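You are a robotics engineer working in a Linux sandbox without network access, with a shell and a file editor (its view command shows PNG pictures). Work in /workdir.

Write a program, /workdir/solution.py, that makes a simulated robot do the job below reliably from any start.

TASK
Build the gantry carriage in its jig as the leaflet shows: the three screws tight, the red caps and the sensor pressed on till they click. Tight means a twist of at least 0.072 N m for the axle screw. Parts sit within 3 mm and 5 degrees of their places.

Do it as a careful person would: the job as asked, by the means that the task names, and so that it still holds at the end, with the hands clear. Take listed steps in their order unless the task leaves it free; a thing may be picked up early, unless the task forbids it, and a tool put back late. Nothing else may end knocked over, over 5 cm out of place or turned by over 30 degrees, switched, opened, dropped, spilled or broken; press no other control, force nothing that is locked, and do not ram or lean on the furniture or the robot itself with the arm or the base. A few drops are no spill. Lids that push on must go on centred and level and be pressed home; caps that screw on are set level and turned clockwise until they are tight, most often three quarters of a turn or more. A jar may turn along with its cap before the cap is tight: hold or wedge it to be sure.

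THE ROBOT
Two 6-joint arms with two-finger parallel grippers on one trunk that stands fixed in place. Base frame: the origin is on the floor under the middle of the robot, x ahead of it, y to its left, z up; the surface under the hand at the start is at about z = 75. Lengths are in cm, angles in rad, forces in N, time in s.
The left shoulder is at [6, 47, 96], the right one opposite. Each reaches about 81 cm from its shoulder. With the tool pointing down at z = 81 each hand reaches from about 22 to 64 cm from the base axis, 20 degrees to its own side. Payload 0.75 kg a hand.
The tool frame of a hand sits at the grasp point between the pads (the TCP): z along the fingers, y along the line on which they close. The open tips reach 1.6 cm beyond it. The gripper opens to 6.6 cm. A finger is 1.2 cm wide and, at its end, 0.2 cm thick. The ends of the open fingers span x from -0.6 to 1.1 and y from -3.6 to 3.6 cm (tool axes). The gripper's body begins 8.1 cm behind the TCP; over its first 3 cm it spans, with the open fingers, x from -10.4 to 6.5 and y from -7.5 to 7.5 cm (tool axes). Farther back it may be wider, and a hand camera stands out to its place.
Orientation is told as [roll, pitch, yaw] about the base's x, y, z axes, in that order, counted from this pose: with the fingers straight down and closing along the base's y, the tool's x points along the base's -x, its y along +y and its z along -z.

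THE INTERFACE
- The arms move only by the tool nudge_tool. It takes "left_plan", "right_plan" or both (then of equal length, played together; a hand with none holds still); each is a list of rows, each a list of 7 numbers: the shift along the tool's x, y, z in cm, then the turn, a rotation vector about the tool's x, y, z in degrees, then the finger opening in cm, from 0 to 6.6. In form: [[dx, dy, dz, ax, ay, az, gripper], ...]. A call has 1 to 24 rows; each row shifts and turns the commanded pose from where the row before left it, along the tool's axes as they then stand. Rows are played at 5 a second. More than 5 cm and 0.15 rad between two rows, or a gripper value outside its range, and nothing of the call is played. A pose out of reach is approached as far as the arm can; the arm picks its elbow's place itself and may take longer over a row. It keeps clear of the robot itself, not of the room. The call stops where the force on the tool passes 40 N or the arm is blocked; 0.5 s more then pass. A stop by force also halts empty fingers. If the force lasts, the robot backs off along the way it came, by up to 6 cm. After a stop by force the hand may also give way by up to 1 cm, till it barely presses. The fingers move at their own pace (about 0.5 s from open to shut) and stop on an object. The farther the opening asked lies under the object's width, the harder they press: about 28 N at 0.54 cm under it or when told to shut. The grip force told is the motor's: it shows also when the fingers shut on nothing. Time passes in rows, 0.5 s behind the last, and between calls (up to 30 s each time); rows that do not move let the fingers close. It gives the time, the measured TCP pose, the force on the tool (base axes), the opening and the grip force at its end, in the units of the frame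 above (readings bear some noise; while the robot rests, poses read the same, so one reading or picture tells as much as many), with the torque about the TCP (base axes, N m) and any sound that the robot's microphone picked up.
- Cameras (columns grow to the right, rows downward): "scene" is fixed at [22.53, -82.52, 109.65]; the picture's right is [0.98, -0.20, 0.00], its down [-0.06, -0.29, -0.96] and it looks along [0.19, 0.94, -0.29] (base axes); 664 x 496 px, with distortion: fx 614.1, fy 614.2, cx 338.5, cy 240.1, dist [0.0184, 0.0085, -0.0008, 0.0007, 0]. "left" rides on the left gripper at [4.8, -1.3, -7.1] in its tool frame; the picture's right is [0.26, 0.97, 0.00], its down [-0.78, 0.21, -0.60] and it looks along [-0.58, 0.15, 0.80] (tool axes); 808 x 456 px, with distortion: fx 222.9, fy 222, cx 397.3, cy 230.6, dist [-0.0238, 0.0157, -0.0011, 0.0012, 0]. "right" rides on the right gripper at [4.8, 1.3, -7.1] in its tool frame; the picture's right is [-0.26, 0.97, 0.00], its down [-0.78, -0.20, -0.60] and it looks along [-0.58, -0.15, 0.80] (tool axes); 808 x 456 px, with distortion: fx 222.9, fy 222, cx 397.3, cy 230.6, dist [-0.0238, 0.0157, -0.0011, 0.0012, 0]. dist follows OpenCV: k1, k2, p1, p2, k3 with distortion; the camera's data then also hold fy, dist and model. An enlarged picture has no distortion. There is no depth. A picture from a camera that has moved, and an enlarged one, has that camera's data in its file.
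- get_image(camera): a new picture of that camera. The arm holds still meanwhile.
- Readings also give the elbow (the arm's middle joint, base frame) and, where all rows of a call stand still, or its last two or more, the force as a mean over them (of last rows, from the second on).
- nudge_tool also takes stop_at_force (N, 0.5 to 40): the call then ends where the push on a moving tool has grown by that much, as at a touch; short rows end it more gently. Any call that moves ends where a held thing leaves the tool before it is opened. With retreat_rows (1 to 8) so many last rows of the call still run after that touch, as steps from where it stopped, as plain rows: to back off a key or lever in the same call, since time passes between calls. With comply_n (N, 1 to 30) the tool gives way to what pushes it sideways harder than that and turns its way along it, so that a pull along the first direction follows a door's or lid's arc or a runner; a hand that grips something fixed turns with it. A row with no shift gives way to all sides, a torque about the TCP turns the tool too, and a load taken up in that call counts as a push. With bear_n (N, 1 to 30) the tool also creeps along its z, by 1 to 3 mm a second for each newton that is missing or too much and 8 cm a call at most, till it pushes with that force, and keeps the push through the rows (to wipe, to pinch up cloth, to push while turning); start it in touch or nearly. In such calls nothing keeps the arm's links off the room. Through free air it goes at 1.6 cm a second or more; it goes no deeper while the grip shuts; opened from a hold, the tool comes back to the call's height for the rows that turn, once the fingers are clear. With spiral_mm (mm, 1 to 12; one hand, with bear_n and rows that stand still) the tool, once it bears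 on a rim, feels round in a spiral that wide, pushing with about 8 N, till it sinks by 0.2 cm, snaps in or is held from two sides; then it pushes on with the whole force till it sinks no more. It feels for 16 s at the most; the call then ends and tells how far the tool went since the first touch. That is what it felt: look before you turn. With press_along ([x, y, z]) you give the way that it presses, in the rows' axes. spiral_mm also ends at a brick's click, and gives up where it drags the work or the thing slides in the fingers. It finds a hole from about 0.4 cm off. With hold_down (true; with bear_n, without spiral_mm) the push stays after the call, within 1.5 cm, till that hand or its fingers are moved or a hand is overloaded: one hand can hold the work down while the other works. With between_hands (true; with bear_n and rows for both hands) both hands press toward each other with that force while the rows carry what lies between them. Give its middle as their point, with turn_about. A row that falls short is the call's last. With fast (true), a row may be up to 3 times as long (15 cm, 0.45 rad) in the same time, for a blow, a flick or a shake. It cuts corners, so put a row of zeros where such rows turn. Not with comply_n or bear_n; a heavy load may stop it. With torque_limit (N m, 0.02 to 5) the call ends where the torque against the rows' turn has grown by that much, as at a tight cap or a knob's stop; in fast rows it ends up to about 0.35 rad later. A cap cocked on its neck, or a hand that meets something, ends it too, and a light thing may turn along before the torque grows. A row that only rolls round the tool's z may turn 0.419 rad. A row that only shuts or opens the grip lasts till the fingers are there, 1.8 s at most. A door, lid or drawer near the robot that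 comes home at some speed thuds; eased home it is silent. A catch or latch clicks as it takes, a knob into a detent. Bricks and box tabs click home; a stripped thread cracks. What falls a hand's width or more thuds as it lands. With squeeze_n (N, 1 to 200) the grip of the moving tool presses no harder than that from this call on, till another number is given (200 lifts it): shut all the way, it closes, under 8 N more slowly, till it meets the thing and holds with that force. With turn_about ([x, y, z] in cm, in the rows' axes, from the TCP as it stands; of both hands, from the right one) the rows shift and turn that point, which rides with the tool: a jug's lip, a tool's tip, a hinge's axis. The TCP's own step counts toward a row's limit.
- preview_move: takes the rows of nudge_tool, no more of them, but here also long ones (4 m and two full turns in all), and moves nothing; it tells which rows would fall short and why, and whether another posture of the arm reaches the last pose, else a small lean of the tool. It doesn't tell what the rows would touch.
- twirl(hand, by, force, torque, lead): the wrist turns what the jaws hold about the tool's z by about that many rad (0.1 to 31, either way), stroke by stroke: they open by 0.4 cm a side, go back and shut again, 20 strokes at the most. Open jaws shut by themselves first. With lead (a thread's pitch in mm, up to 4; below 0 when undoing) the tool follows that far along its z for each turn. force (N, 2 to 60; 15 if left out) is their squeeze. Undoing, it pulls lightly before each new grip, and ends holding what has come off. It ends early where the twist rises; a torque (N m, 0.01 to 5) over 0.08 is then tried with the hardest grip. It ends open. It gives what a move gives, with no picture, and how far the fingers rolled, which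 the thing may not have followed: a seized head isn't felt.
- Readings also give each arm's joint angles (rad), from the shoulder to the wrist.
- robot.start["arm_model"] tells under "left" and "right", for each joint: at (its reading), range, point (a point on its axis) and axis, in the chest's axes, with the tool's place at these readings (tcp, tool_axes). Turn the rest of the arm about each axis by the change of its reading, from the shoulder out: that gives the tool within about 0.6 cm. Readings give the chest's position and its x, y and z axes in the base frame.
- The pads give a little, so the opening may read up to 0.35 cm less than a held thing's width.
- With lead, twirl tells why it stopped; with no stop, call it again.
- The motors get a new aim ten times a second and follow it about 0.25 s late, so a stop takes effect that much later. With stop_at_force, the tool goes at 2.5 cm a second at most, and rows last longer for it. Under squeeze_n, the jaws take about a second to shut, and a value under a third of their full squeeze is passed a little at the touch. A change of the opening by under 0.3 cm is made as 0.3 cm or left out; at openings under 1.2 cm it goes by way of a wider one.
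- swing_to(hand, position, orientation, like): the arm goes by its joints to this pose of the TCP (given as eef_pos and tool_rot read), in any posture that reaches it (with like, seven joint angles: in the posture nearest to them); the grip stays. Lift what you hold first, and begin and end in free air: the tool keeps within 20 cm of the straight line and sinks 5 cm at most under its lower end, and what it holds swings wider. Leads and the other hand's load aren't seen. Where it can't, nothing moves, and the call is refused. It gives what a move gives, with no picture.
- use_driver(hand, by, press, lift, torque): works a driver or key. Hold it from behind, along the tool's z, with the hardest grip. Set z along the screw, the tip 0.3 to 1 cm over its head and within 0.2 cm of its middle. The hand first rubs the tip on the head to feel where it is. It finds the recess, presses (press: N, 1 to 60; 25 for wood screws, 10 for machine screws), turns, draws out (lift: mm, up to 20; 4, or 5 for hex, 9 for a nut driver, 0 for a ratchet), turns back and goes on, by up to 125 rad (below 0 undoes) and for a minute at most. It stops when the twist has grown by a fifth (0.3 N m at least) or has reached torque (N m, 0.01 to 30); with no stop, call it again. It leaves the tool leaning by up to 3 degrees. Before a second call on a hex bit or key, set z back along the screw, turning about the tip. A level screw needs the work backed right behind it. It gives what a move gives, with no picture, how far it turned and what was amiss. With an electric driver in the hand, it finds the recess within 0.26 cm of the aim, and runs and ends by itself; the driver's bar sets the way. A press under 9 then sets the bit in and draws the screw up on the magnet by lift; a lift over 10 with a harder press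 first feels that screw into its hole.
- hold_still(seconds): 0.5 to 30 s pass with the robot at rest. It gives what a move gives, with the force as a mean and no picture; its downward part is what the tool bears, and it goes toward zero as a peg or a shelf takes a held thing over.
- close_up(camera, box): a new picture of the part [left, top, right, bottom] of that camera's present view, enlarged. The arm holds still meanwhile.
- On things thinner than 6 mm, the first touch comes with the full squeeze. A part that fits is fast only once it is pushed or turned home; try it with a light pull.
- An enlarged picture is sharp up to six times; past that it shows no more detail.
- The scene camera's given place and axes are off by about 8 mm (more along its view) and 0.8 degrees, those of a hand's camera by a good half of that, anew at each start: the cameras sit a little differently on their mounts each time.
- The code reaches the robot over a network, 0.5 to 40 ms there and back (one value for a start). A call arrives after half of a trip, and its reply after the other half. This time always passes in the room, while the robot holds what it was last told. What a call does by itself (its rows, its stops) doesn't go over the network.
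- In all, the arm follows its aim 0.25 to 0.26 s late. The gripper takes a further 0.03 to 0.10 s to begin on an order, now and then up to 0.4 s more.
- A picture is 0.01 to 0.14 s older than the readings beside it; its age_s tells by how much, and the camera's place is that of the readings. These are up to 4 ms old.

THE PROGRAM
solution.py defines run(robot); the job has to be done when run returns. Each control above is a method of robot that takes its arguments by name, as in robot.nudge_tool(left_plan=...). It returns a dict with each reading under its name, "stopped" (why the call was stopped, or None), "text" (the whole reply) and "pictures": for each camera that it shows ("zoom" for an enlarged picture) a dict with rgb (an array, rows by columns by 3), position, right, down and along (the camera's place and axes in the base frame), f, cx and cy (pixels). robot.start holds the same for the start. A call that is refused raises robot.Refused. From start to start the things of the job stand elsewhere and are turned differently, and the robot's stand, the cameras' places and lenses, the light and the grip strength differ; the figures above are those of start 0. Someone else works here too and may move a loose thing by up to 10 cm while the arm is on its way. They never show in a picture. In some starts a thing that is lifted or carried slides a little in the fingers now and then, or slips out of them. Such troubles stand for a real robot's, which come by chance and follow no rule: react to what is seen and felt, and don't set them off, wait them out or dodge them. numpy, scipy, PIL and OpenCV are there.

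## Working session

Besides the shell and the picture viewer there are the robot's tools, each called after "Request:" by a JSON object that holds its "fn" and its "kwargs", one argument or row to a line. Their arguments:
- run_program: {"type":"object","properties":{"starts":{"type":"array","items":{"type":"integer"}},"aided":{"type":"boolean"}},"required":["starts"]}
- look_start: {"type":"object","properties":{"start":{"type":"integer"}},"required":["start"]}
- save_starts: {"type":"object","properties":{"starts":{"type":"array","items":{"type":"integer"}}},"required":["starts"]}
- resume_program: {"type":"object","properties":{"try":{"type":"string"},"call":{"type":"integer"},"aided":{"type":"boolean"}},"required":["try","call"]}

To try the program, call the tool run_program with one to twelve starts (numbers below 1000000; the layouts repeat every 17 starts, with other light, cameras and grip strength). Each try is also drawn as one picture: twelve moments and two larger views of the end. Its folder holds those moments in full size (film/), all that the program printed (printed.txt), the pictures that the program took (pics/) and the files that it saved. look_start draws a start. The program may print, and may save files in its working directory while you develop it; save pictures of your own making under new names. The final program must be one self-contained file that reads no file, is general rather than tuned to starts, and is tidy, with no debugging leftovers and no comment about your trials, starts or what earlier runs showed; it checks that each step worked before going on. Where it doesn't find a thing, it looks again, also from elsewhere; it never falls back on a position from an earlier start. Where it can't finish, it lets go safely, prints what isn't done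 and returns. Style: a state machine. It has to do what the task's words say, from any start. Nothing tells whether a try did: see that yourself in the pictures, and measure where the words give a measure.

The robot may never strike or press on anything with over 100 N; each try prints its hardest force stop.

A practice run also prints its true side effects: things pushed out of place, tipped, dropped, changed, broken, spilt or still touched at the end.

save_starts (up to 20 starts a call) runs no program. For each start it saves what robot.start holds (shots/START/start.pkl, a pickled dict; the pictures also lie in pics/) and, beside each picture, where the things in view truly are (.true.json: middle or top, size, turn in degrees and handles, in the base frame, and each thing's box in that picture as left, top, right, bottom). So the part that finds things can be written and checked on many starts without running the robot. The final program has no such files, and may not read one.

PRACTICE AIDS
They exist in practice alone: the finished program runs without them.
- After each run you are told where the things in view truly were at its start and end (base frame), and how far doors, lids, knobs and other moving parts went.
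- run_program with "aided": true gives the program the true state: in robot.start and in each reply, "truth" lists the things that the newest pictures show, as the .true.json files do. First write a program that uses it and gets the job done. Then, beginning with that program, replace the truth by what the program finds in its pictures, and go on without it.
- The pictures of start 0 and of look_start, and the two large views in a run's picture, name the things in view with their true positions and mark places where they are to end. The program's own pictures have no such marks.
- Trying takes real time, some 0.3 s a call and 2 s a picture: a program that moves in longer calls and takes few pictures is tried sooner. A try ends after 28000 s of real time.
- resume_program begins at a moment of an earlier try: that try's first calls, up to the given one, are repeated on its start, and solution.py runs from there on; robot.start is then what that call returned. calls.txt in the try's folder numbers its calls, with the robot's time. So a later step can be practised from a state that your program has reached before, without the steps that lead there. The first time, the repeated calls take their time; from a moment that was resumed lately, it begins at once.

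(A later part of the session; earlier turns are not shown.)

```bash
cd /workdir && cat dev/src/60_bench.py dev/src/65_room.py dev/src/70_plan.py dev/src/75_wrench.py
```

```text
# ------------------------------------------------------------------------------------------ bench

class Carving:
    """Finds what else stands on the bench. A cell is free if the mat shows through it, or two unlike backgrounds do."""
    CORNER, COUNT = np.array([18.0, -62.0]), (66, 124, 23)
    MAT, PALE, WOOD, OTHER = 1, 2, 4, 8

    def __init__(self, level):
        self.cells = np.moveaxis(np.indices(self.COUNT), 0, -1) + np.r_[self.CORNER + 0.5, level + 0.3]
        self.shown = np.zeros(self.COUNT, np.uint8)
        self.views = np.zeros(self.COUNT, int)
        self.explained = np.zeros(self.COUNT[:2], bool)

    def add(self, picture):
        red, blue = np.moveaxis(picture.tint, 2, 0)
        bright = picture.rgb[..., 1] > 95
        state = np.where(picture.silhouette(picture.screens(), 20), 0, self.OTHER).astype(np.uint8)
        for code, mask, size in ((self.PALE, bright & (np.hypot(red, blue) < 0.15) & (state > 0), 5),
                                 (self.WOOD, bright & (abs(red - 0.25) < 0.17) & (abs(blue + 0.45) < 0.2), 5),
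                                 (self.MAT, picture.strangeness < 1, 3)):
            state[cv2.erode(mask.astype(np.uint8), np.ones((size, size))) > 0] = code
        undecided = self.shown & self.MAT == 0
        pixels = picture.pixels(self.cells[undecided])
        ahead = apply(invert(picture.camera), self.cells[undecided])[:, 2] > 3
        columns, rows = np.clip(pixels.round(), 0, picture.size - 1).astype(int).T
        seen = state[rows, columns] * (picture.contains(pixels) & ahead)
        self.shown[undecided] |= seen
        self.views[undecided] += seen > 0

    def explain(self, shape, pose):
        """Leaves out the place of a thing whose shape is known."""
        planes = ConvexHull(apply(pose, shape.points)[:, :2]).equations
        self.explained |= (self.cells[:, :, 0, :2] @ planes[:, :2].T + planes[:, 2]).max(2) < 1.3

    def heights(self):
        bare = self.shown[:, :, 0] & self.MAT > 0
        outline = cv2.convexHull(np.argwhere(bare)[:, ::-1].astype(np.int32))
        on_mat = cv2.erode(cv2.fillConvexPoly(np.zeros(bare.shape, np.uint8), outline, 1), np.ones((3, 3)))
        standing = np.maximum.accumulate(on_mat > 0, 0) & ~bare & ~self.explained & (self.views[:, :, 0] >= 2)
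        unlike = self.shown & (self.PALE | self.WOOD) == self.PALE | self.WOOD
        solid = (self.shown & self.MAT == 0) & ~unlike & (self.views >= 2)
        heights = np.full(bare.shape, 2.0)
        for layer in range(2, self.COUNT[2]):
            heights[solid[:, :, layer] & (layer - heights < np.where(heights > 5, 7, 2))] = layer + 1
        standing = ndimage.binary_opening(standing, np.ones((2, 2)))
        rows = np.indices(bare.shape)[0]
        behind_front = rows - np.maximum.accumulate(rows * ~standing, 0)
        wooden = ndimage.binary_dilation(standing & (self.shown[:, :, 0] & self.WOOD > 0), iterations=2)
        return standing * np.where(wooden, heights, np.minimum(heights, 1.5 + 1.5 * behind_front))  # the leaflet leans back


class Bench:
    """What is known of the bench: the jig, the parts and the room that other things take up."""

    def __init__(self, jig):
        self.jig, self.level = jig, origin(jig)[2]
        self.parts = []
        self.carving = Carving(self.level)
        self.carving.explain(JIG, jig)

    def loose(self, kind=None):
        return [part for part in self.parts if not part.fitted and kind in (None, part.kind)]

    def things(self, without=None):
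        return [(JIG, self.jig)] + [(part.kind.shape, part.pose) for part in self.parts if part is not without]

    def screens(self, picture, without=None):
        """The things that may hide the edges of another."""
        return picture.screens() + [(shape, pose, 0.03) for shape, pose in self.things(without) if shape is not without]

    def scan(self, hand, held=None):
        """Takes a picture, forgets the parts that are gone and identifies the new ones."""
        picture = hand.look()
        eye = origin(picture.camera)
        self.carving.add(picture)
        for part in self.loose():
            around = picture.pixels(part.middle + oblong(1.2, 1.2, 0))
            if part is not held and picture.contains(around).all() and self.in_plain_view(eye, part.middle):
                (left, top), (right, bottom) = around.min(0).astype(int), around.max(0).astype(int) + 1
                if picture.strangeness[top:bottom, left:right].max() < 1:
                    self.parts.remove(part)
        for outline, colour in picture.blobs(self.level + 0.5, picture.silhouette(self.things(), 2)):
            centre, size, angle = cv2.minAreaRect(outline[:, :2].astype(np.float32))
            place = np.r_[centre, self.level]
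            known = (norm((origin(self.jig) - place)[:2]) < 8 or
                     any(norm((part.middle - place)[:2]) < part.kind.radius + 0.2 for part in self.parts))
            kinds = [kind for kind in KINDS if kind.colour == colour and min(size) > kind.radius - 1
                     and 0.5 * kind.radius < max(size) < 2.6 * kind.radius + 2]
            if kinds and not known and self.in_plain_view(eye, place):
                self.identify(hand, kinds, place, deg(angle))
        return picture

    @staticmethod
    def in_plain_view(eye, point):
        return norm(eye - point) < 46 and angle_between(eye - point, UP) < deg(52)

    def identify(self, hand, kinds, place, yaw):
        """Tries these kinds of part on an enlarged picture of a place."""
        picture = hand.zoom(place + lathe([(kinds[-1].radius + 1, z) for z in (0, 2)]))
        for kind in kinds:
            match = self.locate(picture, kind, kind.guesses(place, yaw), 1.0)
            found = Part(kind, match.pose)
            if match.score > 0.62:
                self.parts = [part for part in self.parts if part.fitted or norm(part.middle - found.middle) > 0.9]
                self.parts.append(found)
                self.carving.explain(kind.shape, match.pose)
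                return

    def locate(self, picture, kind, guesses, doubt):
        """The best match of a part that lies on the bench, within so many cm of one of the guesses."""
        if kind is SCREW:
            return self.locate_screw(picture, guesses)
        pivot = shift(apply(guesses[0], kind.middle))
        pixels = picture.focal[0] / norm(origin(pivot) - origin(picture.camera))
        sigma = spread((0.1, 0.1, 0.1 if kind.folds == ROUND else 15), (doubt, doubt, 0.15))
        return picture.best_match(kind.shape, guesses, sigma, screens=picture.screens(), pivot=pivot,
                                  reach=int(np.clip(0.1 * kind.radius * pixels, 4, 20)), slide=int(doubt * pixels))

    def locate_screw(self, picture, guesses):
        """Finds a screw by its shading. From close by, its edges then tell how far away it is."""
        screens = [screen for screen in self.screens(picture) if screen[0] is not SCREW_SHAPE]
        match = picture.match_screw(guesses, screens)
        sight = apply(match.pose, SCREW.middle) - origin(picture.camera)
        if norm(sight) < 18:
            exact = picture.best_match(SCREW_SHAPE, shift(np.outer((0, -0.03, 0.03), sight)) @ match.pose,
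                                       spread((0.1, 0.1, 5), (0.4, 0.4, 0.25)), screens=picture.screens(0.08),
                                       pivot=shift(apply(match.pose, SCREW.middle)), reach=8)
            print('    edges %.2f' % exact.score, 10 * (origin(exact.pose) - origin(match.pose)))  # DEV
            if exact.score > 0.6:
                return Match(exact.pose, max(match.score, exact.score))
        return match


# ------------------------------------------------------------------------------------------- room

def cloud(points, beside, below):
    """Points with the room that each needs sideways and underneath."""
    return np.c_[points, np.full((len(points), 2), (beside, below))]


def lattice(*spans):
    return np.array(list(itertools.product(*(np.linspace(a, b, 2 + int((b - a) / 2.6)) for a, b in spans))))


def gripper_cloud(hand, opening):
    """The surface of a hand's fingers, body and camera in its tool frame."""
    layers = []
    for depth in (0, 0.3, 0.7, 1.2, 1.8, 2.5, 3.3, 4.2, 5.2, 6.3, 7.5, 8.7):
        corners = finger_section(depth, opening)
        corners[1::2, 1] += np.interp(depth, (1.5, 3.5), (0, 0.5))
        finger = np.vstack([corners, (corners[:2] + corners[2:]) / 2])
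        layers.append(cloud(np.vstack([finger, finger * [1, -1, 1]]), min(0.12 + 0.1 * depth, 0.7),
                            min(0.15 * depth - 0.05, 0.7)))
    camera = apply(hand.nominal_mount, lattice((-2.8, 2.8), (-2.1, 2.1), (-2.4, 0)))
    body = np.vstack([lattice((-3.5, 3), (-7.5, 7.5), (-10.6, -8.1)), lattice((-10.4, 6.5), (-2.5, 2.5), (-10.6, -8.1))])
    return np.vstack(layers + [cloud(camera, 0.6, 0.8), cloud(body, 0.7, 0.9), cloud(np.outer((-15, -20), UP), 5, 5)])


class Relief:
    """The room between the things: for every height, the distance to the nearest thing that stands higher."""
    CORNER, CELL = np.array([-4.0, -62.0]), 0.25
    FAR_SIDE = 34  # beyond this the other arm is parked

    def __init__(self, bench, without=None):
        self.level = bench.level
        x, y = np.meshgrid(np.arange(self.CORNER[0], Carving.CORNER[0]), np.arange(-61.5, 62), indexing='ij')
        robot = np.where((abs(abs(y) - 47) < 12) & (x < 14), 22.0, 10.5)
        heights = np.kron(np.vstack([robot, bench.carving.heights()]), np.ones((4, 4)))
        solids = [apply(pose, solid) for shape, pose in bench.things(without) for solid in shape.solids]
        known = np.zeros_like(heights)
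        for solid in sorted(solids, key=lambda solid: solid[:, 2].max()):
            corners = 16 * ((solid[:, :2] - self.CORNER) / self.CELL - 0.5)
            cv2.fillConvexPoly(known, cv2.convexHull(corners[:, ::-1].round().astype(np.int32)),
                               round(solid[:, 2].max() - self.level, 1), cv2.LINE_8, 4)
        heights = np.maximum(heights, known)
        self.heights = np.unique(heights)
        self.distances = np.array([np.zeros(heights.shape, np.float32)] + [
            cv2.distanceTransform((heights <= height).astype(np.uint8), cv2.DIST_L2, 5) for height in self.heights])

    def distance(self, points):
        i, j = (np.clip((points[..., k] - self.CORNER[k]) / self.CELL, 0, self.distances.shape[k + 1] - 1).astype(int)
                for k in (0, 1))
        return self.CELL * self.distances[np.searchsorted(self.heights, points[..., 2] - self.level), i, j]

    def room(self, hand, postures, surface, slack=0.0):
        """How much farther the hand and its forearm could go sideways in each posture; below 0 they may touch."""
        _, _, elbow, wrist, _, _, tool = hand.arm.frames(postures)
        forearm = np.stack([(1 - k) * origin(wrist) + k * origin(elbow) for k in (0.2, 0.4, 0.6)], -2)
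        points = np.concatenate([apply(tool, surface[:, :3]), forearm], -2)
        beside, below = np.vstack([surface[:, 3:], np.full((3, 2), 5.0)]).T[:, None] + np.reshape(slack, (-1, 1))
        points[..., 2] -= below
        return (np.minimum(self.distance(points), self.FAR_SIDE + hand.side * points[..., 1]) - beside).min(-1)

    def route(self, hand, target, surface):
        """A short and low way to a posture that keeps clear of everything, and the stride to take it with."""
        ends = np.array([hand.posture, target])
        least = min(0, *self.room(hand, ends, surface)) - 0.13

        def corners(postures):
            return apply(hand.arm.pose(postures), np.array([TIP, [-10, 0, -8]]))

        def free(starts, stops, count):
            path = np.linspace(starts, stops, count + 2)[1:-1].reshape(-1, 6)
            from_ends = norm(corners(path)[:, None] - corners(ends), axis=3).max(2).min(1)
            room = self.room(hand, path, surface, np.clip(0.3 * from_ends - 0.5, 0, slack))
            return (room.reshape(count, -1) >= least).all(0)

        sideways = np.vstack([np.zeros(3), circle(7, 0, corners=8), circle(16, 0, corners=8)])
        offsets = (sideways + np.outer((0, 2.5, 5, 9, 14, 20, 26), UP)[:, None]).reshape(-1, 3)
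        for slack, stride in ((1.6, 3.5), (0.5, 1.2)):
            exits = [np.clip(hand.arm.solve(shift(offsets) @ hand.arm.pose(end)), hand.arm.LOWEST, hand.arm.HIGHEST)
                     for end in ends]
            exits = [near[np.isfinite(near).all(1)] for near in exits]
            first, second = (near[free(end, near, 16)] for end, near in zip(ends, exits))
            ways = np.stack(np.broadcast_arrays(ends[0], first[:, None], second, ends[1]), 2).reshape(-1, 4, 6)
            ways = ways[norm(np.diff(corners(ways)[:, :, 0], axis=1), axis=2).sum(1).argsort()]
            for batch in np.split(ways, range(20, len(ways), 200)):
                for count in (1, 4, 12):
                    batch = batch[free(batch[:, 1], batch[:, 2], count)]
                for way in batch:
                    if free(way[1], way[2], 80):
                        return way[1:], stride
        raise Trouble(f'the {hand.name} hand has no free way')


# --------------------------------------------------------------------------------------- planning

GAP = 0.9  # how much wider than a part the fingers open
HOVER = 3.0
RELAY_COST = 6.0


@dataclass
class Move:
    """One carrying of a part: by which hand and grasp, from which pose to which."""
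    hand: Hand
    part: Part
    grasp: Grasp
    source: np.ndarray
    target: np.ndarray
    final: bool
    cost: float


def grasp_costs(hand, relief, kind, pose, rise, precise=False):
    """What speaks against holding a part at this pose, for each of its symmetries and grasps."""
    tools = pose @ kind.symmetries[:, None] @ np.array([grasp.pose for grasp in kind.grasps])
    costs = np.full(tools.shape[:2], np.inf)
    widths = np.array([grasp.width for grasp in kind.grasps])
    for width in np.unique(widths):
        chosen = (widths == width) & (abs(tools[..., 2, 1]) < 0.52) & (tools[..., 2, 2] < -0.57)
        tool = tools[chosen]
        postures = hand.arm.solve(tool)
        cost = np.maximum(hand.arm.strain(postures), hand.arm.strain(hand.arm.solve(lifted(tool, rise))))
        cost += 0.4 * (angle_between(tool[:, :3, 2], -UP) / deg(30)) ** 2 + 30 * tool[:, 2, 1] ** 2
        cost += np.clip(norm((origin(tool) - hand.arm.shoulder)[:, :2], axis=1) / 15 - 3.3, 0, None) ** 2
        sight = apply(tool, TIP) - origin(tool @ hand.nominal_mount)
        cost += (0.8 if precise else 0.2) * (angle_between(sight, -UP) / deg(30)) ** 2
        reached = np.isfinite(cost)
        if reached.any():
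            room = relief.room(hand, postures[reached], gripper_cloud(hand, width + GAP))
            cost[reached] += np.where(room < 0, np.inf, 3 * np.clip(1 - room / 1.1, 0, 1) ** 2)
        costs[chosen] = np.where(reached, cost, np.inf)
    return costs + [grasp.cost for grasp in kind.grasps]


def free_places(relief, kind, count=10):
    """Places on the bench, well apart, where there is room to set a part down."""
    places = lattice((26, 56), (-36, 36), (relief.level + 0.2,) * 2)[::2]
    merit = np.minimum(relief.distance(places) - kind.radius, 5) - 0.02 * abs(places[:, 1])
    merit[relief.distance(places) < kind.radius + 1.5] = -np.inf
    for _ in range(count):
        if np.isfinite(merit.max()):
            place = places[merit.argmax()]
            merit[norm(places - place, axis=1) < 7] = -np.inf
            yield place - 0.2 * UP


def plan_move(hands, relief, part, seat, lead_in, relays):
    """The first move of the cheapest way to bring a part to its seat, if allowed by way of other places."""
    kind = part.kind

    def costs_at(pose, rise=HOVER, precise=False):
        return np.array([grasp_costs(hand, relief, kind, pose, rise, precise) for hand in hands])

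    poses, costs, rest = [seat], [costs_at(seat, lead_in + 1.5, True)], np.zeros(1)
    if relays:
        for place, tip in itertools.product(free_places(relief, kind), kind.rests):
            for yaw in np.arange(0, 360, 30) if tip else np.arange(0, 360 / kind.folds, 20):
                poses.append(kind.lying(place, deg(yaw), tip))
                costs.append(costs_at(poses[-1]))
        rest = np.r_[0, np.full(len(poses) - 1, np.inf)]
    least = np.array(costs).min(2)
    for _ in range(2 * relays):
        onward = (least + rest[:, None, None]).min(0)
        rest[1:] = RELAY_COST + (least[1:] + onward).min((1, 2))
    picking = costs_at(lifted(part.pose, relief.level - apply(part.pose, kind.shape.points)[:, 2].min()))
    totals = picking.min(1) + least + rest[:, None, None]
    node, h, g = np.unravel_index(totals.argmin(), totals.shape)
    return Move(hands[h], part, kind.grasps[g], part.pose @ kind.symmetries[picking[h, :, g].argmin()],
                poses[node] @ kind.symmetries[costs[node][h, :, g].argmin()], node == 0, totals.min())


# --------------------------------------------------------------------------------- turning screws

THREAD_PITCH, SCREW_TRAVEL = 0.08, 0.6
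HEAD_OPENING = 1.6
HEAD_POINT = np.array([0.12, 0.0, TIP[2]])  # where the screw's axis passes between the fingertips


@dataclass
class Stance:
    """How a hand stands over a screw: the tool's attitudes, rolled on step by step, in which it has room."""
    hand: Hand
    attitudes: np.ndarray
    cost: float
    STEP = 0.1

    def stroke(self, gap):
        """The longest stroke in which the fingertips hold a head this far above the plate, and stay off the plate.

        Gives the first attitude, the angle and the height of the fingertips' middle above the plate.
        """
        lowest = apply(self.attitudes, fingers(0.8, 0.02).points - HEAD_POINT)[..., 2].min(1)
        highest = 0.4 * abs(self.attitudes[:, 2, 1])
        for count in range(len(lowest), 3, -1):
            low, high = (np.lib.stride_tricks.sliding_window_view(edge, count) for edge in (lowest, highest))
            spans = high.max(1) - low.min(1)
            if spans.min() < gap + 0.13 or count == 6:
                first = spans.argmin()
                return self.attitudes[first], self.STEP * (count - 1), max(gap - 0.2, 0.1) - low[first].min()


def take_stance(hands, relief, hole):
    """The most upright stance over a hole of the plate that leaves room for long strokes."""
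    stances = []
    for hand, lean in itertools.product(hands, deg(np.arange(0, 21, 1.5))):
        tool = moved_to(pointing(heading(hole - hand.arm.shoulder), lean), hole + 0.15 * UP) @ shift([0, 0, -TIP[2]])
        postures = np.tile(hand.arm.solve(tool), (55, 1))
        postures[:, 5] = hand.arm.sign * Stance.STEP * np.arange(-27, 28)
        if np.isfinite(hand.arm.strain(postures[27]) + hand.arm.strain(hand.arm.solve(lifted(tool, 1.5)))):
            runs, count = ndimage.label(relief.room(hand, postures, gripper_cloud(hand, HEAD_OPENING), -0.1) > -0.3)
            for run in (runs == k for k in range(1, count + 1) if (runs == k).sum() > 6):
                attitudes = hand.arm.pose(postures[run])
                attitudes[:, :3, 3] = 0
                stances.append(Stance(hand, attitudes, hand.arm.strain(postures[27]) + 25 * lean + 60 / run.sum()))
    if not stances:
        raise Trouble('no hand has room to turn the screw')
    return min(stances, key=lambda stance: stance.cost)
```

```bash
cd /workdir && cat dev/src/80_survey.py dev/src/85_steps.py dev/src/90_assembly.py
```

```text
# ----------------------------------------------------------------------------------------- survey

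SURVEY_HEIGHT = BENCH_TOP + 26
WORK_MIDDLE = np.array([42.0, 0.0, BENCH_TOP])
# A view is given by the swing of the lean away from the arm's line, that lean and the hand's spin, in degrees.
JIG_VIEWS = ((0, 20, 0), (30, 25, -70), (-30, 25, 70), (0, 35, 150))
BENCH_VIEWS = (((34, 38), (0, 0, 0)), ((58, 38), (0, 20, 0)), ((40, 26), (0, 10, 60)), ((30, 10), (0, 15, 0)),
               ((46, 6), (0, 20, 0)), ((58, 8), (0, 30, 0)), ((56, 22), (0, 30, -60)))


def overlooking(hand, point, height, view):
    """A posture at this height of the tool, with the point in the camera's free view."""
    swing, lean, spin = deg(view)
    attitude = pointing(heading(point - hand.arm.shoulder) + hand.side * swing, lean) @ turn(2, hand.side * spin)
    sight, eye = apply(attitude, [-0.12, 0, 1]), origin(attitude @ hand.mount())
    return hand.arm.solve(moved_to(attitude, point - eye - sight * (point[2] - height - eye[2]) / sight[2]))


def parked(hand):
    return hand.arm.solve(shift([29, 45 * hand.side, SURVEY_HEIGHT + 2]) @ pointing(0))


def glide(hand, posture):
    """Goes to a posture above everything on the bench and comes to rest; tells whether it is in reach."""
    if not np.isfinite(hand.arm.strain(posture)):
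        return False
    hand.follow([posture])
    hand.rest()
    return True


def sight_fingers(hand, calibration):
    hand.set_fingers(4.0)
    picture = hand.zoom(apply(hand.pose, fingers(4.0, 2.5).points))
    match = picture.best_match(fingers(hand.opening), picture.tool @ shift(np.outer((-0.8, -0.4, 0, 0.4, 0.8), UP)),
                               spread(0.7, 0.4), slide=70, reach=20)
    if match.score > 0.85:
        calibration.add(picture, match, of_jig=False)


def calibrate(hands):
    """Calibrates both hands and returns the jig's pose."""
    calibration = Calibration(hands)
    for hand in hands:
        hand.anchor(max(SURVEY_HEIGHT + 1 - origin(hand.pose)[2], 0))
        glide(hand, parked(hand))
    for hand in hands:
        for place, view in BENCH_VIEWS:
            sight_fingers(hand, calibration)
            if calibration.count(hand, of_jig=False):
                break
            glide(hand, overlooking(hand, np.r_[place[0], place[1] * hand.side, BENCH_TOP], SURVEY_HEIGHT, view))
        hand.grip = 0.0
        for attempt, view in enumerate(2 * JIG_VIEWS):
            middle = WORK_MIDDLE + [0, 4 * attempt * hand.side, 0] if calibration.jig is None else origin(calibration.jig)
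            if glide(hand, overlooking(hand, middle, SURVEY_HEIGHT, view)):
                picture = hand.look() if calibration.jig is None else hand.zoom(middle + lathe([(13, 0), (13, 4)]))
                if match := spot_jig(picture, BENCH_TOP):
                    calibration.add(picture, match)
            if calibration.count(hand, of_jig=True) >= len(JIG_VIEWS):
                break
        glide(hand, parked(hand))
        if calibration.count(hand, of_jig=True) < 2 or not calibration.count(hand, of_jig=False):
            raise Trouble(f'the {hand.name} hand could not be calibrated on the jig')
    calibration.solve()
    return calibration


def survey(hands, bench, offset=(0, 0)):
    for hand in hands:
        hand.grip = 0.0
        for place, view in BENCH_VIEWS:
            point = np.r_[np.add(place, offset) * (1, hand.side), bench.level]
            if glide(hand, overlooking(hand, point, SURVEY_HEIGHT, view)):
                bench.scan(hand)
        glide(hand, parked(hand))


# ---------------------------------------------------------------------------------------- leaflet

@dataclass
class Step:
    """A part to be put on the jig or on the plate, or a screw that is to be turned in there."""
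    name: str
    kind: Kind
    place: np.ndarray
    lead_in: float = 0.0  # how far above its place the part engages
    on_plate: bool = False
    turns: float = 0.0  # infinite for "until tight"


def leaflet():
    posts = list(zip(('rear left', 'rear right', 'front'), POSTS))
    pins = list(zip(('left', 'right'), PINS))
    spacers = (ROUND_SPACER, ROUND_SPACER, HEX_SPACER)
    for layer, kinds, z in (('lower ', spacers, 1.4), ('', (WHEEL,) * 3, 2.4), ('upper ', spacers, 3.5)):
        for (name, post), kind in zip(posts, kinds):
            yield Step(f'{layer}{kind.name} on the {name} post', kind, shift([*post, z]) @ turn(2, deg(30)), POST_TOP - z)
    yield Step(PLATE.name, PLATE, shift(POST_TOP * UP))
    for name, post in posts:
        yield Step(f'{SCREW.name} in the {name} post', SCREW, shift([*post, 0]), PLATE_TOP, True)
    # One screw is only started at first, so that the plate can still settle on the next.
    for (name, post), turns in zip(posts[2:] + posts, (1.5, np.inf, np.inf, np.inf)):
        yield Step(f'{"tightening" if turns == np.inf else "starting"} the {name} screw', SCREW, shift([*post, 0]),
                   on_plate=True, turns=turns)
    for name, pin in pins:
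        yield Step(f'{IDLER.name} on the {name} pin', IDLER, shift([*pin, PIN_FOOT]), PIN_TOP - PIN_FOOT, True)
    yield Step(SENSOR.name, SENSOR, shift([*STUD, PLATE_TOP]), STUD_TOP - PLATE_TOP, True)
    for name, pin in pins:
        yield Step(f'{CAP.name} on the {name} pin', CAP, shift([*pin, 2.2]), PIN_TOP - 2.2, True)


# ---------------------------------------------------------------------------------- state machine

class State(Enum):
    PREPARE = auto()
    NEXT_STEP = auto()
    SEARCH = auto()
    PLAN = auto()
    APPROACH = auto()
    PICK = auto()
    SET_DOWN = auto()
    FIT = auto()
    INSPECT = auto()
    TIGHTEN = auto()
    FINISH = auto()
    DONE = auto()


class Assembly:
    """Each state has a method of its name, which does its work, checks it and returns the next state."""

    def __init__(self, robot):
        self.hands = [Hand(robot, 'left'), Hand(robot, 'right')]
        self.steps = list(leaflet())
        self.state = State.PREPARE
        self.bench = self.step = self.move = self.hand = self.part = self.in_hand = None
        self.searches = 0

    def advance(self):
        self.state = getattr(self, self.state.name.lower())()

    @property
    def support(self):
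        """The shape and pose of what the present step's part goes onto."""
        if self.step.on_plate:
            return PLATE_SHAPE, next(part.pose for part in self.bench.parts if part.kind is PLATE)
        return JIG, self.bench.jig

    def travel(self, hand, posture):
        """Takes a hand to a posture, with the other one out of its way."""
        for other in self.hands:
            if other is not hand and abs(other.posture - parked(other)).max() > 0.1:
                self.go(other, parked(other))
        self.go(hand, posture)

    def go(self, hand, posture):
        held = self.part if self.in_hand is not None and hand is self.hand else None
        surface = gripper_cloud(hand, max(hand.grip, hand.opening))
        if held:
            points = held.kind.shape.points
            surface = np.vstack([surface, cloud(apply(self.in_hand, points[::1 + len(points) // 60]), 0.3, 0.3)])
        relief = Relief(self.bench, held)
        if not np.isfinite(posture).all() or relief.room(hand, posture[None], surface) < -0.3:
            raise Trouble(f'the {hand.name} hand cannot get there')
        way, stride = relief.route(hand, posture, surface)
        print('      way', origin(hand.arm.pose(way)).round().tolist(), stride)  # DEV
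        hand.follow(way, stride=stride)
        hand.rest()

    def sight_support(self):
        """Where the support is as seen from here."""
        picture = self.hand.look()
        shape, pose = self.support
        if self.in_hand is not None:
            self.part.pose = self.hand.pose @ self.in_hand
        match = picture.match(shape, pose, spread(0.5, 0.6), self.bench.screens(picture, shape), reach=6, slide=12)
        print('    support %.2f' % match.score, 10 * origin(invert(pose) @ match.pose), np.degrees(to_twist(invert(pose) @ match.pose)[:3]))  # DEV
        if match.score < 0.6:
            raise Trouble('the carriage cannot be made out')
        return match.pose

    def sight_held(self, fresh=False):
        """Measures how the part sits between the fingers. An earlier measure stands unless the part has slid."""
        hand, kind = self.hand, self.part.kind
        picture = hand.zoom(apply(hand.pose @ self.in_hand, kind.middle + 1.6 * (kind.shape.points - kind.middle)))
        pivot, scale = picture.tool @ shift(apply(self.in_hand @ self.move.grasp.pose, TIP)), picture.focal[0] / 10
        options = dict(screens=picture.screens(0.08), pivot=pivot, reach=int(0.07 * scale) + 3)
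        crosswise = np.cross(self.in_hand[:3, 2], [0, 1, 0])
        sways, offsets = ((0, -10, 10), (0, -0.1, 0.1)) if kind is SCREW else ((0,), (0,))
        guesses = [pivot @ from_twist(np.r_[deg(sway * crosswise + [0, pitch, 0]), offset, 0, 0]) @ invert(pivot)
                   @ picture.tool @ self.in_hand for pitch in (0, -10, 10) for sway in sways for offset in offsets]
        play = 6 if kind is SCREW else 1
        match = max((picture.best_match(kind.close_shape, guesses[::every], spread((play, 6, play), (0.2, 0.04, 0.08)),
                                        slide=int(slide * scale), **options) for slide, every in ((0, 1), (0.35, len(offsets)))),
                    key=lambda match: match.score)
        print('    held %.2f' % match.score, 10 * (origin(invert(picture.tool) @ match.pose) - origin(self.in_hand)), np.degrees(to_twist(invert(picture.tool) @ match.pose @ invert(self.in_hand))[:3]))  # DEV
        if not fresh:
            unmoved = picture.match(kind.close_shape, guesses[0], spread(0.1, 0.005), **options)
            print('    unmoved %.2f' % unmoved.score)  # DEV
            if unmoved.score > max(match.score - 0.12, 0.45):
                return
        if match.score < 0.5:
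            raise Trouble(f'the {kind.name} does not sit between the fingers')
        self.in_hand = invert(picture.tool) @ match.pose

    def let_go(self):
        self.part.pose = self.hand.pose @ self.in_hand
        self.hand.set_fingers(self.move.grasp.width + GAP)
        self.in_hand = None

    def prepare(self):
        self.bench = Bench(calibrate(self.hands).jig)
        survey(self.hands, self.bench)
        print('parts', [len(self.bench.loose(kind)) for kind in KINDS])  # DEV
        return State.NEXT_STEP

    def next_step(self):
        if not self.steps:
            return State.FINISH
        self.step, self.searches = self.steps[0], 0
        return State.TIGHTEN if self.step.turns else State.PLAN

    def search(self):
        self.searches += 1
        if self.searches > 2:
            return State.FINISH
        for hand in self.hands:
            self.travel(hand, parked(hand))
        survey(self.hands, self.bench, 4 * np.array([np.cos(2.4 * self.searches), np.sin(2.4 * self.searches)]))
        return State.PLAN

    def plan(self):
        seat = self.support[1] @ self.step.place
        for relays in (False, True):
            moves = [plan_move(self.hands, Relief(self.bench, part), part, seat, self.step.lead_in, relays)
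                     for part in self.bench.loose(self.step.kind)]
            self.move = min(moves, key=lambda move: move.cost, default=None)
            if moves and self.move.cost < (np.inf if relays else RELAY_COST + 2):
                self.hand, self.part = self.move.hand, self.move.part
                print('    move', self.hand.name, self.move.final, '%.1f' % self.move.cost, origin(self.move.source), origin(self.move.target), 'tilts', [round(np.degrees(angle_between((p @ self.move.grasp.pose)[:3, 2], -UP))) for p in (self.move.source, self.move.target)])  # DEV
                return State.APPROACH
        return State.SEARCH

    def sight_part(self):
        """Looks closely at the part to be picked; tells whether it lies as the move assumes."""
        part, kind = self.part, self.part.kind
        picture = self.hand.zoom(part.middle + lathe([(kind.radius + 0.8, z) for z in (-0.8, 0.8)]))
        match = self.bench.locate(picture, kind, [part.pose], 1.0)
        print('    located %.2f' % match.score, 10 * (origin(match.pose) - origin(part.pose)))  # DEV
        if len(kind.tips) > 1 and match.score < 0.9:
            place = np.r_[apply(match.pose, kind.middle)[:2], self.bench.level]
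            other = self.bench.locate(picture, kind, kind.guesses(place, 0), 0.5)
            if other.score > match.score + 0.04 and angle_between(other.pose[:3, 2], part.pose[:3, 2]) > deg(20):
                print('    lies otherwise %.2f %.2f' % (other.score, match.score))  # DEV
                part.pose = other.pose
                return False
        if match.score < 0.55:
            self.bench.parts.remove(part)
            self.bench.scan(self.hand)
            return False
        self.move.source, part.pose = match.pose @ invert(part.pose) @ self.move.source, match.pose
        return True

    def approach(self):
        hand, move = self.hand, self.move
        hand.grip = move.grasp.width + GAP
        self.travel(hand, hand.arm.solve(lifted(move.source @ move.grasp.pose, HOVER)))
        self.bench.scan(hand)
        return State.PICK if self.part in self.bench.parts and self.sight_part() else State.PLAN

    def pick(self):
        hand, move = self.hand, self.move
        hand.settle(lifted(move.source @ move.grasp.pose, 1.3), across=0.2, height=0.3)
        if self.part.kind is SCREW:
            hand.rest()
            if not self.sight_part():
                return State.PLAN
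        tool = move.source @ move.grasp.pose
        hand.step_towards(lifted(tool, 0.5))
        if self.part.kind is SCREW:
            # It lies so low that the fingertips have to graze the mat.
            spare = apply(tool, fingers(0, 0.3).points)[:, 2].min() - apply(move.source, SCREW_SHAPE.points)[:, 2].min()
            hand.settle(lifted(tool, 0.3 - spare), across=0.12, height=0.25, tries=3)
            tool = lifted(tool, -spare)
            hand.step_towards(lifted(tool, -0.15), push=0)
        hand.settle(tool, across=0.15 if self.part.kind is SCREW else 0.1, height=0.1, tries=4, push=0)
        hand.set_fingers(0.0)
        print('    gripped', hand.opening, 10 * hand.miss(tool, TIP)[3:])  # DEV
        if not -0.45 < hand.opening - move.grasp.width < 0.15:
            raise Trouble(f'the {self.part.kind.name} was not gripped')
        self.in_hand = invert(hand.pose) @ move.source
        self.in_hand = shift([0, -apply(self.in_hand, apply(move.grasp.pose, TIP))[1], 0]) @ self.in_hand
        hand.rise(HOVER)
        hand.rest()
        self.sight_held(fresh=True)
        return State.FIT if move.final else State.SET_DOWN

    def set_down(self):
        hand, target = self.hand, self.move.target
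        self.travel(hand, hand.arm.solve(lifted(target @ invert(self.in_hand), HOVER)))
        self.sight_held()
        tool = target @ invert(self.in_hand)
        for rise in (1.5, 0.6, 0.2, -0.1):
            hand.step_towards(lifted(tool, rise), push=0)
        self.let_go()
        hand.rise(HOVER)
        return State.PLAN

    def sight_past_plate(self, tool):
        """Where the jig is, as seen from either side of it, for the plate in the hand hides it from above."""
        sightings = []
        for side in (-11, 11):
            try:
                self.travel(self.hand, self.hand.arm.solve(tool @ shift([0, side, 0])))
                sightings.append(to_twist(invert(self.bench.jig) @ self.sight_support()))
            except Trouble:
                continue
        return self.bench.jig @ from_twist(np.mean(sightings or [np.zeros(6)], 0))

    def fit(self):
        hand, kind, lead_in = self.hand, self.part.kind, self.step.lead_in
        place = invert(self.support[1]) @ self.move.target
        hover = lifted(self.move.target @ invert(self.in_hand), lead_in + 1.5)
        support = self.sight_past_plate(hover) if kind is PLATE else None
        self.travel(hand, hand.arm.solve(hover))
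        self.sight_held()
        for attempt in range(12):
            seat = (support if kind is PLATE else self.sight_support()) @ place
            aside = 0.05 * np.sqrt(max(attempt - 2, 0)) * np.array([np.cos(2.4 * attempt), np.sin(2.4 * attempt), 0])
            tool, point = seat @ invert(self.in_hand), origin(self.in_hand)
            hand.settle(lifted(shift(aside) @ tool, lead_in + 0.25), point, across=0.12, height=0.12, tries=3)
            depth = min(lead_in, 0.45)
            if hand.wobble_towards(lifted(shift(aside) @ tool, lead_in - 0.45), point, 0.1) < 0.45 - depth / 2:
                break
            hand.step_towards(lifted(tool, lead_in + 0.8), point, push=0)
            hand.rest()
            self.sight_held()
        for radius in (0.05, 0.12, 0.2):
            if hand.wobble_towards(lifted(tool, -0.2), point, radius) < 0.4:
                break
        print('    attempts', attempt + 1, 'stays above', -10 * hand.miss(tool, point)[5])  # DEV
        if kind in (CAP, SENSOR):
            for push in (5, 10, 15, 20, 25, 30):
                hand.follow([hand.arm.solve(tool)], push)
                print('    push', push, 10 * hand.miss(tool, point)[3:], hand.force)  # DEV
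            hand.follow([hand.posture], 0)
        self.let_go()
        hand.rise(lead_in + 1.5)
        return State.INSPECT

    def inspect(self):
        hand, part = self.hand, self.part
        hand.rest()
        part.pose = self.support[1] @ self.step.place
        seat = (self.bench.jig if part.kind is PLATE else self.sight_support()) @ self.step.place
        picture = hand.zoom(apply(seat, part.kind.middle + 1.5 * (part.kind.shape.points - part.kind.middle)))
        match = picture.match(part.kind.shape, seat, spread((1, 1, 5), (0.1, 0.1, 0.5)), picture.screens(), reach=14)
        print('    inspected %.2f' % match.score, 10 * origin(invert(seat) @ match.pose), np.degrees(to_twist(invert(seat) @ match.pose)[:3]))  # DEV
        part.fitted = True
        if part.kind is PLATE:
            part.pose = self.bench.jig @ self.step.place
        self.steps.pop(0)
        return State.NEXT_STEP

    def sight_head(self, plate):
        """How far the head of the screw stands above the plate, or None if it is not in its hole."""
        start = plate @ self.step.place
        picture = self.hand.zoom(apply(start, lathe([(1.0, 0.3), (1.0, 1.8)])))
        match = picture.best_match(SCREW_SHAPE, lifted(start, -np.linspace(0, SCREW_TRAVEL, 5)), spread(1, (0.06, 0.06, 0.2)),
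                                   screens=picture.screens() + [(PLATE_SHAPE, plate, 0)], reach=8)
        print('    head %.2f' % match.score, origin(invert(start) @ match.pose))  # DEV
        if match.score < 0.55:
            return None
        self.part.pose = match.pose
        return max(SCREW_TRAVEL + origin(invert(start) @ match.pose)[2], 0)

    def tighten(self):
        """Turns a screw in with the fingertips, stroke by stroke, until it resists with the twist that is asked."""
        hole = self.step.place[:3, 3] + PLATE_TOP * UP
        self.part = min((part for part in self.bench.parts if part.fitted),
                        key=lambda part: norm(part.middle - apply(self.support[1], hole)))
        stance = take_stance(self.hands, Relief(self.bench, self.part), apply(self.support[1], hole))
        hand = self.hand = stance.hand
        print('    stance', hand.name, len(stance.attitudes), np.degrees(angle_between(stance.attitudes[0, :3, 2], -UP)))  # DEV

        def tool(attitude, height):
            return moved_to(attitude, apply(plate, hole + height * UP)) @ shift(-HEAD_POINT)

        plate, hand.grip = self.support[1], HEAD_OPENING
        self.travel(hand, hand.arm.solve(tool(stance.stroke(SCREW_TRAVEL)[0], 1.9)))
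        plate = self.sight_support()
        gap, turned = self.sight_head(plate), 0
        if gap is None:
            raise Trouble('the screw is not in its hole')
        hand.settle(tool(stance.stroke(SCREW_TRAVEL)[0], 1.3), HEAD_POINT, across=0.12, height=0.2, tries=3)
        for k in range(30):
            attitude, angle, height = stance.stroke(gap)
            grip = tool(attitude, height)
            hand.spin(hand.arm.sign * (hand.arm.solve(grip)[5] - hand.posture[5]))
            hand.settle(grip, HEAD_POINT, across=0.15, height=0.07, push=0)
            hand.set_fingers(0.0)
            width, before, miss = hand.opening, hand.joints[5], hand.miss(grip, HEAD_POINT)[3:]  # DEV
            hand.play([hand.bearing_aim(1)])
            before = hand.joints[5]
            free = hand.spin(angle, torque_limit=0.1)
            angle = abs(hand.joints[5] - before)
            print('    stroke gap %.2f h %.2f' % (gap, height), 10 * miss, width, hand.opening, '%.2f' % angle, free, hand.reply[hand.name + '_ft_torque'][2], hand.force[2], 10 * hand.miss(grip, HEAD_POINT)[3:])  # DEV
            if not free:
                hand.anchor()
            hand.grip = HEAD_OPENING
            hand.rest()
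            turned += angle / 2 / np.pi
            gap = max(gap - THREAD_PITCH * angle / 2 / np.pi, 0)
            if k % 3 == 2 or not free:
                self.sight_head(plate)
            if turned > self.step.turns or k > 15:
                break
        hand.rise(1.9)
        self.steps.pop(0)
        return State.NEXT_STEP

    def finish(self):
        for hand in self.hands:
            self.travel(hand, parked(hand))
        return State.DONE


def run(robot):
    assembly = Assembly(robot)
    while assembly.state is not State.DONE:
        assembly.advance()
```

```bash
cd /workdir && cat dev/dbg.py dev/off.py; ls runs shots; df -h /workdir | tail -1
```

```text
# development helpers (not part of the final program)
import sys,pickle,time,io,copy,traceback,zlib,builtins; sys.path.insert(0,'/workdir/dev')
import sol
from sol import *
np.set_printoptions(precision=2,suppress=True,linewidth=220)
LOG=[]; TEXT=[]
def log(*a):
    f=io.StringIO(); builtins.print(*a,file=f); TEXT.append(f.getvalue())
sol.print=log
_init=Picture.__init__
def init(self,hand,data):
    _init(self,hand,data)
    if data is not hand.lens:
        d=dict(data); d['rgb']=cv2.imencode('.png',d['rgb'],[cv2.IMWRITE_PNG_COMPRESSION,1])[1]
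        self.index=len(LOG); LOG.append(dict(hand=hand.name,joints=hand.joints,opening=hand.opening,data=d,cal=hand.calibration,fits=[],time=hand.reply['time_s']))
        log('      pic #%d'%self.index)
Picture.__init__=init
NAMES={id(s):k.name for k in KINDS for s in (k.shape,k.close_shape)}; NAMES[id(JIG)]='jig'
def note(self,name,m):
    if hasattr(self,'index'): LOG[self.index]['fits'].append((name,m.pose,m.score))
    return m
_match=Picture.match; _ms=Picture.match_screw
Picture.match=lambda self,shape,*a,**k: note(self,NAMES.get(id(shape),'fingers'),_match(self,shape,*a,**k))
Picture.match_screw=lambda self,*a,**k: note(self,'axle screw',_ms(self,*a,**k))
FR=[]
_learn=Friction.learn; _follow=Hand.follow
def follow(self,postures,push=None,stride=3.5):
    before=self.joints; aim0=self.aim; _follow(self,postures,push,stride)
    FR.append(dict(hand=self.name,before=before,aim0=aim0,after=self.joints,aim=self.aim,push=push,want=postures[-1]-self.correction(self.joints),prev=postures[-2]-self.correction(self.joints) if len(postures)>1 else before,load=self.arm.load(self.joints),time=self.reply['time_s'],force=self.force))
Hand.follow=follow
class Proxy:
    def __init__(s,robot,calls=0): s.robot=robot; s.calls=calls; s.start=robot.start; s.Refused=robot.Refused; s.time=0
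    def __getattr__(s,name):
        def f(**k):
            s.calls+=1; r=getattr(s.robot,name)(**k); s.time=r.get('time_s',s.time)
            if 'sound' in r['text'].lower() or 'click' in r['text'].lower() or r['stopped']: log('      !!',s.calls,r['stopped'],[l for l in r['text'].splitlines() if 'sound' in l.lower() or 'click' in l.lower()])
            return r
        return f
class P(pickle.Pickler):
    def persistent_id(s,o):
        if isinstance(o,Proxy): return 'robot'
        if isinstance(o,Kind): return 'K'+o.name
        if isinstance(o,Carving) and False: return None
class U(pickle.Unpickler):
    def persistent_load(s,i): return s.proxy if i=='robot' else next(k for k in KINDS if k.name==i[1:])
def dump(A):
    for h in A.hands: h.reply={k:v for k,v in h.reply.items() if k!='pictures'}; h.lens['rgb']=np.zeros_like(h.lens['rgb'])
    c=A.bench.carving; cells=c.cells; c.cells=None
    f=io.BytesIO(); P(f).dump(A); c.cells=cells; return zlib.compress(f.getvalue(),1)
def load(run,call,proxy=None):
    u=U(io.BytesIO(zlib.decompress(pickle.load(open(f'/workdir/runs/{run}/marks.pkl','rb'))[call]))); u.proxy=proxy; A=u.load()
    A.bench.carving.cells=Carving(A.bench.level).cells
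    S={x.name:x for x in leaflet()}; A.steps=[S[x.name] for x in A.steps if x.name in S] if any(x.turns for x in A.steps) or not A.steps else list(S.values())[list(S).index(A.steps[0].name):]; A.step=A.step and S[A.step.name]
    class R0: start=pickle.load(open(f'/workdir/runs/{run}/data.pkl','rb'))['start']
    F=Assembly(R0)
    if 'hand' not in vars(A) and A.move: A.hand,A.part=A.move.hand,A.move.part
    for h in A.hands:
        if h.friction.state.shape!=Friction().state.shape: h.friction=Friction()
    for new,old in ((F,A),*zip(F.hands,A.hands)):
        for k,v in vars(new).items():
            if not hasattr(old,k): setattr(old,k,v)
    return A
def drive(robot,resume=None,until=lambda A:False,extra=None,pre=None):
    R=Proxy(robot,resume[1] if resume else 0); marks={}; A=load(*resume,R) if resume else Assembly(R)
    if resume:
        for h in A.hands: h.reply['time_s']=0
    if pre: pre(A)
    try:
        while A.state is not State.DONE and not until(A):
            if A.bench: marks[R.calls]=dump(A)
            log(A.state.name,'call',R.calls,'t',R.time,A.step.name if A.step and A.state.name=='PLAN' else '')
            A.advance()
        if extra: marks[R.calls]=dump(A); log('EXTRA call',R.calls); extra(A)
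    except Trouble as e: log('TROUBLE',e)
    except Exception: log(traceback.format_exc()[-500:])
    finally:
        open('log.txt','w').write(''.join(TEXT)); pickle.dump(marks,open('marks.pkl','wb')); pickle.dump(FR,open('fr.pkl','wb'))
        start=dict(robot.start)
        if resume: start=pickle.load(open(f'/workdir/runs/{resume[0]}/data.pkl','rb'))['start']
        pickle.dump(dict(pics=LOG,start=start,**(dict(parts=[(p.kind.name,p.pose) for p in A.bench.parts],jig=A.bench.jig,heights=A.bench.carving.heights()) if A.bench else dict(jig=None))),open('data.pkl','wb'))
        print('left',len(A.steps),A.state.name,'calls',R.calls,'cpu',round(time.process_time()),'|',TEXT[-1].strip()[-150:])
# offline helpers: replay saved pictures
import sys,pickle,json,glob,time; sys.path.insert(0,'/workdir/dev')
from sol import *
np.set_printoptions(precision=2,suppress=True,linewidth=220)
KN={k.name:k for k in KINDS}
class Run:
    def __init__(s,run):
        s.D=pickle.load(open(f'/workdir/runs/{run}/data.pkl','rb')); s.start=s.D['start']; s.no=int(run.split('start')[1])
        s.H={n:Hand(s,n) for n in('left','right')}; s.L=s.D['pics']
    def pic(s,i,last=False):
        p=s.L[i]; h=s.H[p['hand']]; h.joints=p['joints']; h.opening=p['opening']
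        h.calibration=[q for q in s.L if q['hand']==p['hand']][-1]['cal'] if last else p['cal']
        d=dict(p['data']); d['rgb']=cv2.imdecode(d['rgb'],1); return Picture(h,d)
    def show(s,i,gamma=1,best=True):
        p=s.pic(i); im=(255*(p.data['rgb']/255.)**gamma).astype('u1'); F={}
        for n,pose,sc in s.L[i]['fits']:
            if n not in F or sc>F[n][1] or not best: F[n]=(pose,sc)
        for k,(n,(pose,sc)) in enumerate(F.items()):
            draw(p,JIG if n=='jig' else fingers(p.opening) if n=='fingers' else KN[n].close_shape,pose,im)
            cv2.putText(im,f'{n} {sc:.2f}',(5,50+25*k),0,.8,(255,255,0),2)
        cv2.putText(im,f'#{i} {p.hand.name} t={s.L[i]["time"]}',(5,22),0,.8,(255,255,0),2)
        return im
def truth(start):
    T={}
    for f in glob.glob(f'/workdir/shots/{start%17}/pics/*.true.json'):
        for t in json.load(open(f))['things']: T[tuple(t['centre'])]=t
    return list(T.values())
def mont(ims,f='/workdir/v/a.png',cols=3,w=None):
    ims=[np.clip(i,0,255).astype('u1') for i in ims]
    if w: ims=[cv2.resize(i,(w,int(w*ims[0].shape[0]/ims[0].shape[1])),interpolation=cv2.INTER_AREA) for i in ims]
    ims+=[ims[0]*0]*(-len(ims)%cols)
    cv2.imwrite(f,np.vstack([np.hstack(ims[k:k+cols]) for k in range(0,len(ims),cols)])[:,:,::-1])
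def draw(p,shape,pose,im=None,col=(255,255,0),screens=()):
    im=p.data['rgb'].copy() if im is None else im
    for u in p.edge_points(shape,pose,screens)[1]: cv2.circle(im,(int(round(u[0])),int(round(u[1]))),1 if p.focal[0]>500 else 0,col,-1)
    return im
if __name__=='__main__':
    # off.py RUN indices cols width gamma
    R=Run(sys.argv[1]); I=eval('np.r_[%s]'%sys.argv[2]); a=sys.argv[3:]+[3,600,1][len(sys.argv)-3:]
    mont([R.show(i%len(R.L),float(a[2])) for i in I],cols=int(a[0]),w=int(a[1]))
runs:
002_start0
003_start0
004_start0
005_start0
006_start0
007_start0
008_start0
009_start0
010_start0
010_start20
011_start20
012_start20
013_start20
014_start0
014_start20
014_start23
014_start33
015_start18
015_start19
015_start21
015_start22
016_start0
017_start0
018_start0
019_start0
020_start0
021_start0
022_start0
023_start0
024_start0
025_start0
026_start0
027_start1
027_start2
027_start3
028_start0
029_start0
030_start0
031_start0
032_start0

shots:
0
1
10
11
12
13
14
15
16
2
3
4
5
6
7
8
9
/dev/vda        252G  3.2G   78G   4% /
```

```bash
cd /workdir && cat runs/032_start0/log.txt | tail -20; python3 dev/off.py 032_start0 "0:3" 2 800 0.7
```

```text
INSPECT call 553 t 0 
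      pic #0
    support 0.91 [ 1.42 -1.88  3.03] [-0.01 -0.17 -0.06]
      pic #1
    inspected 0.72 [ -2.16  -0.26 -11.47] [ 0.51 -0.89  0.52]
NEXT_STEP call 556 t 606.7 
TIGHTEN call 556 t 606.7 
    stance left 55 1.0147510892217546e-14
      way [[44.0, 6.0, 87.0], [43.0, 5.0, 86.0], [43.0, 5.0, 84.0]] 3.5
      pic #2
    support 0.44 [1.69 5.04 2.97] [ 0.13 -0.43 -0.36]
TROUBLE the carriage cannot be made out
```

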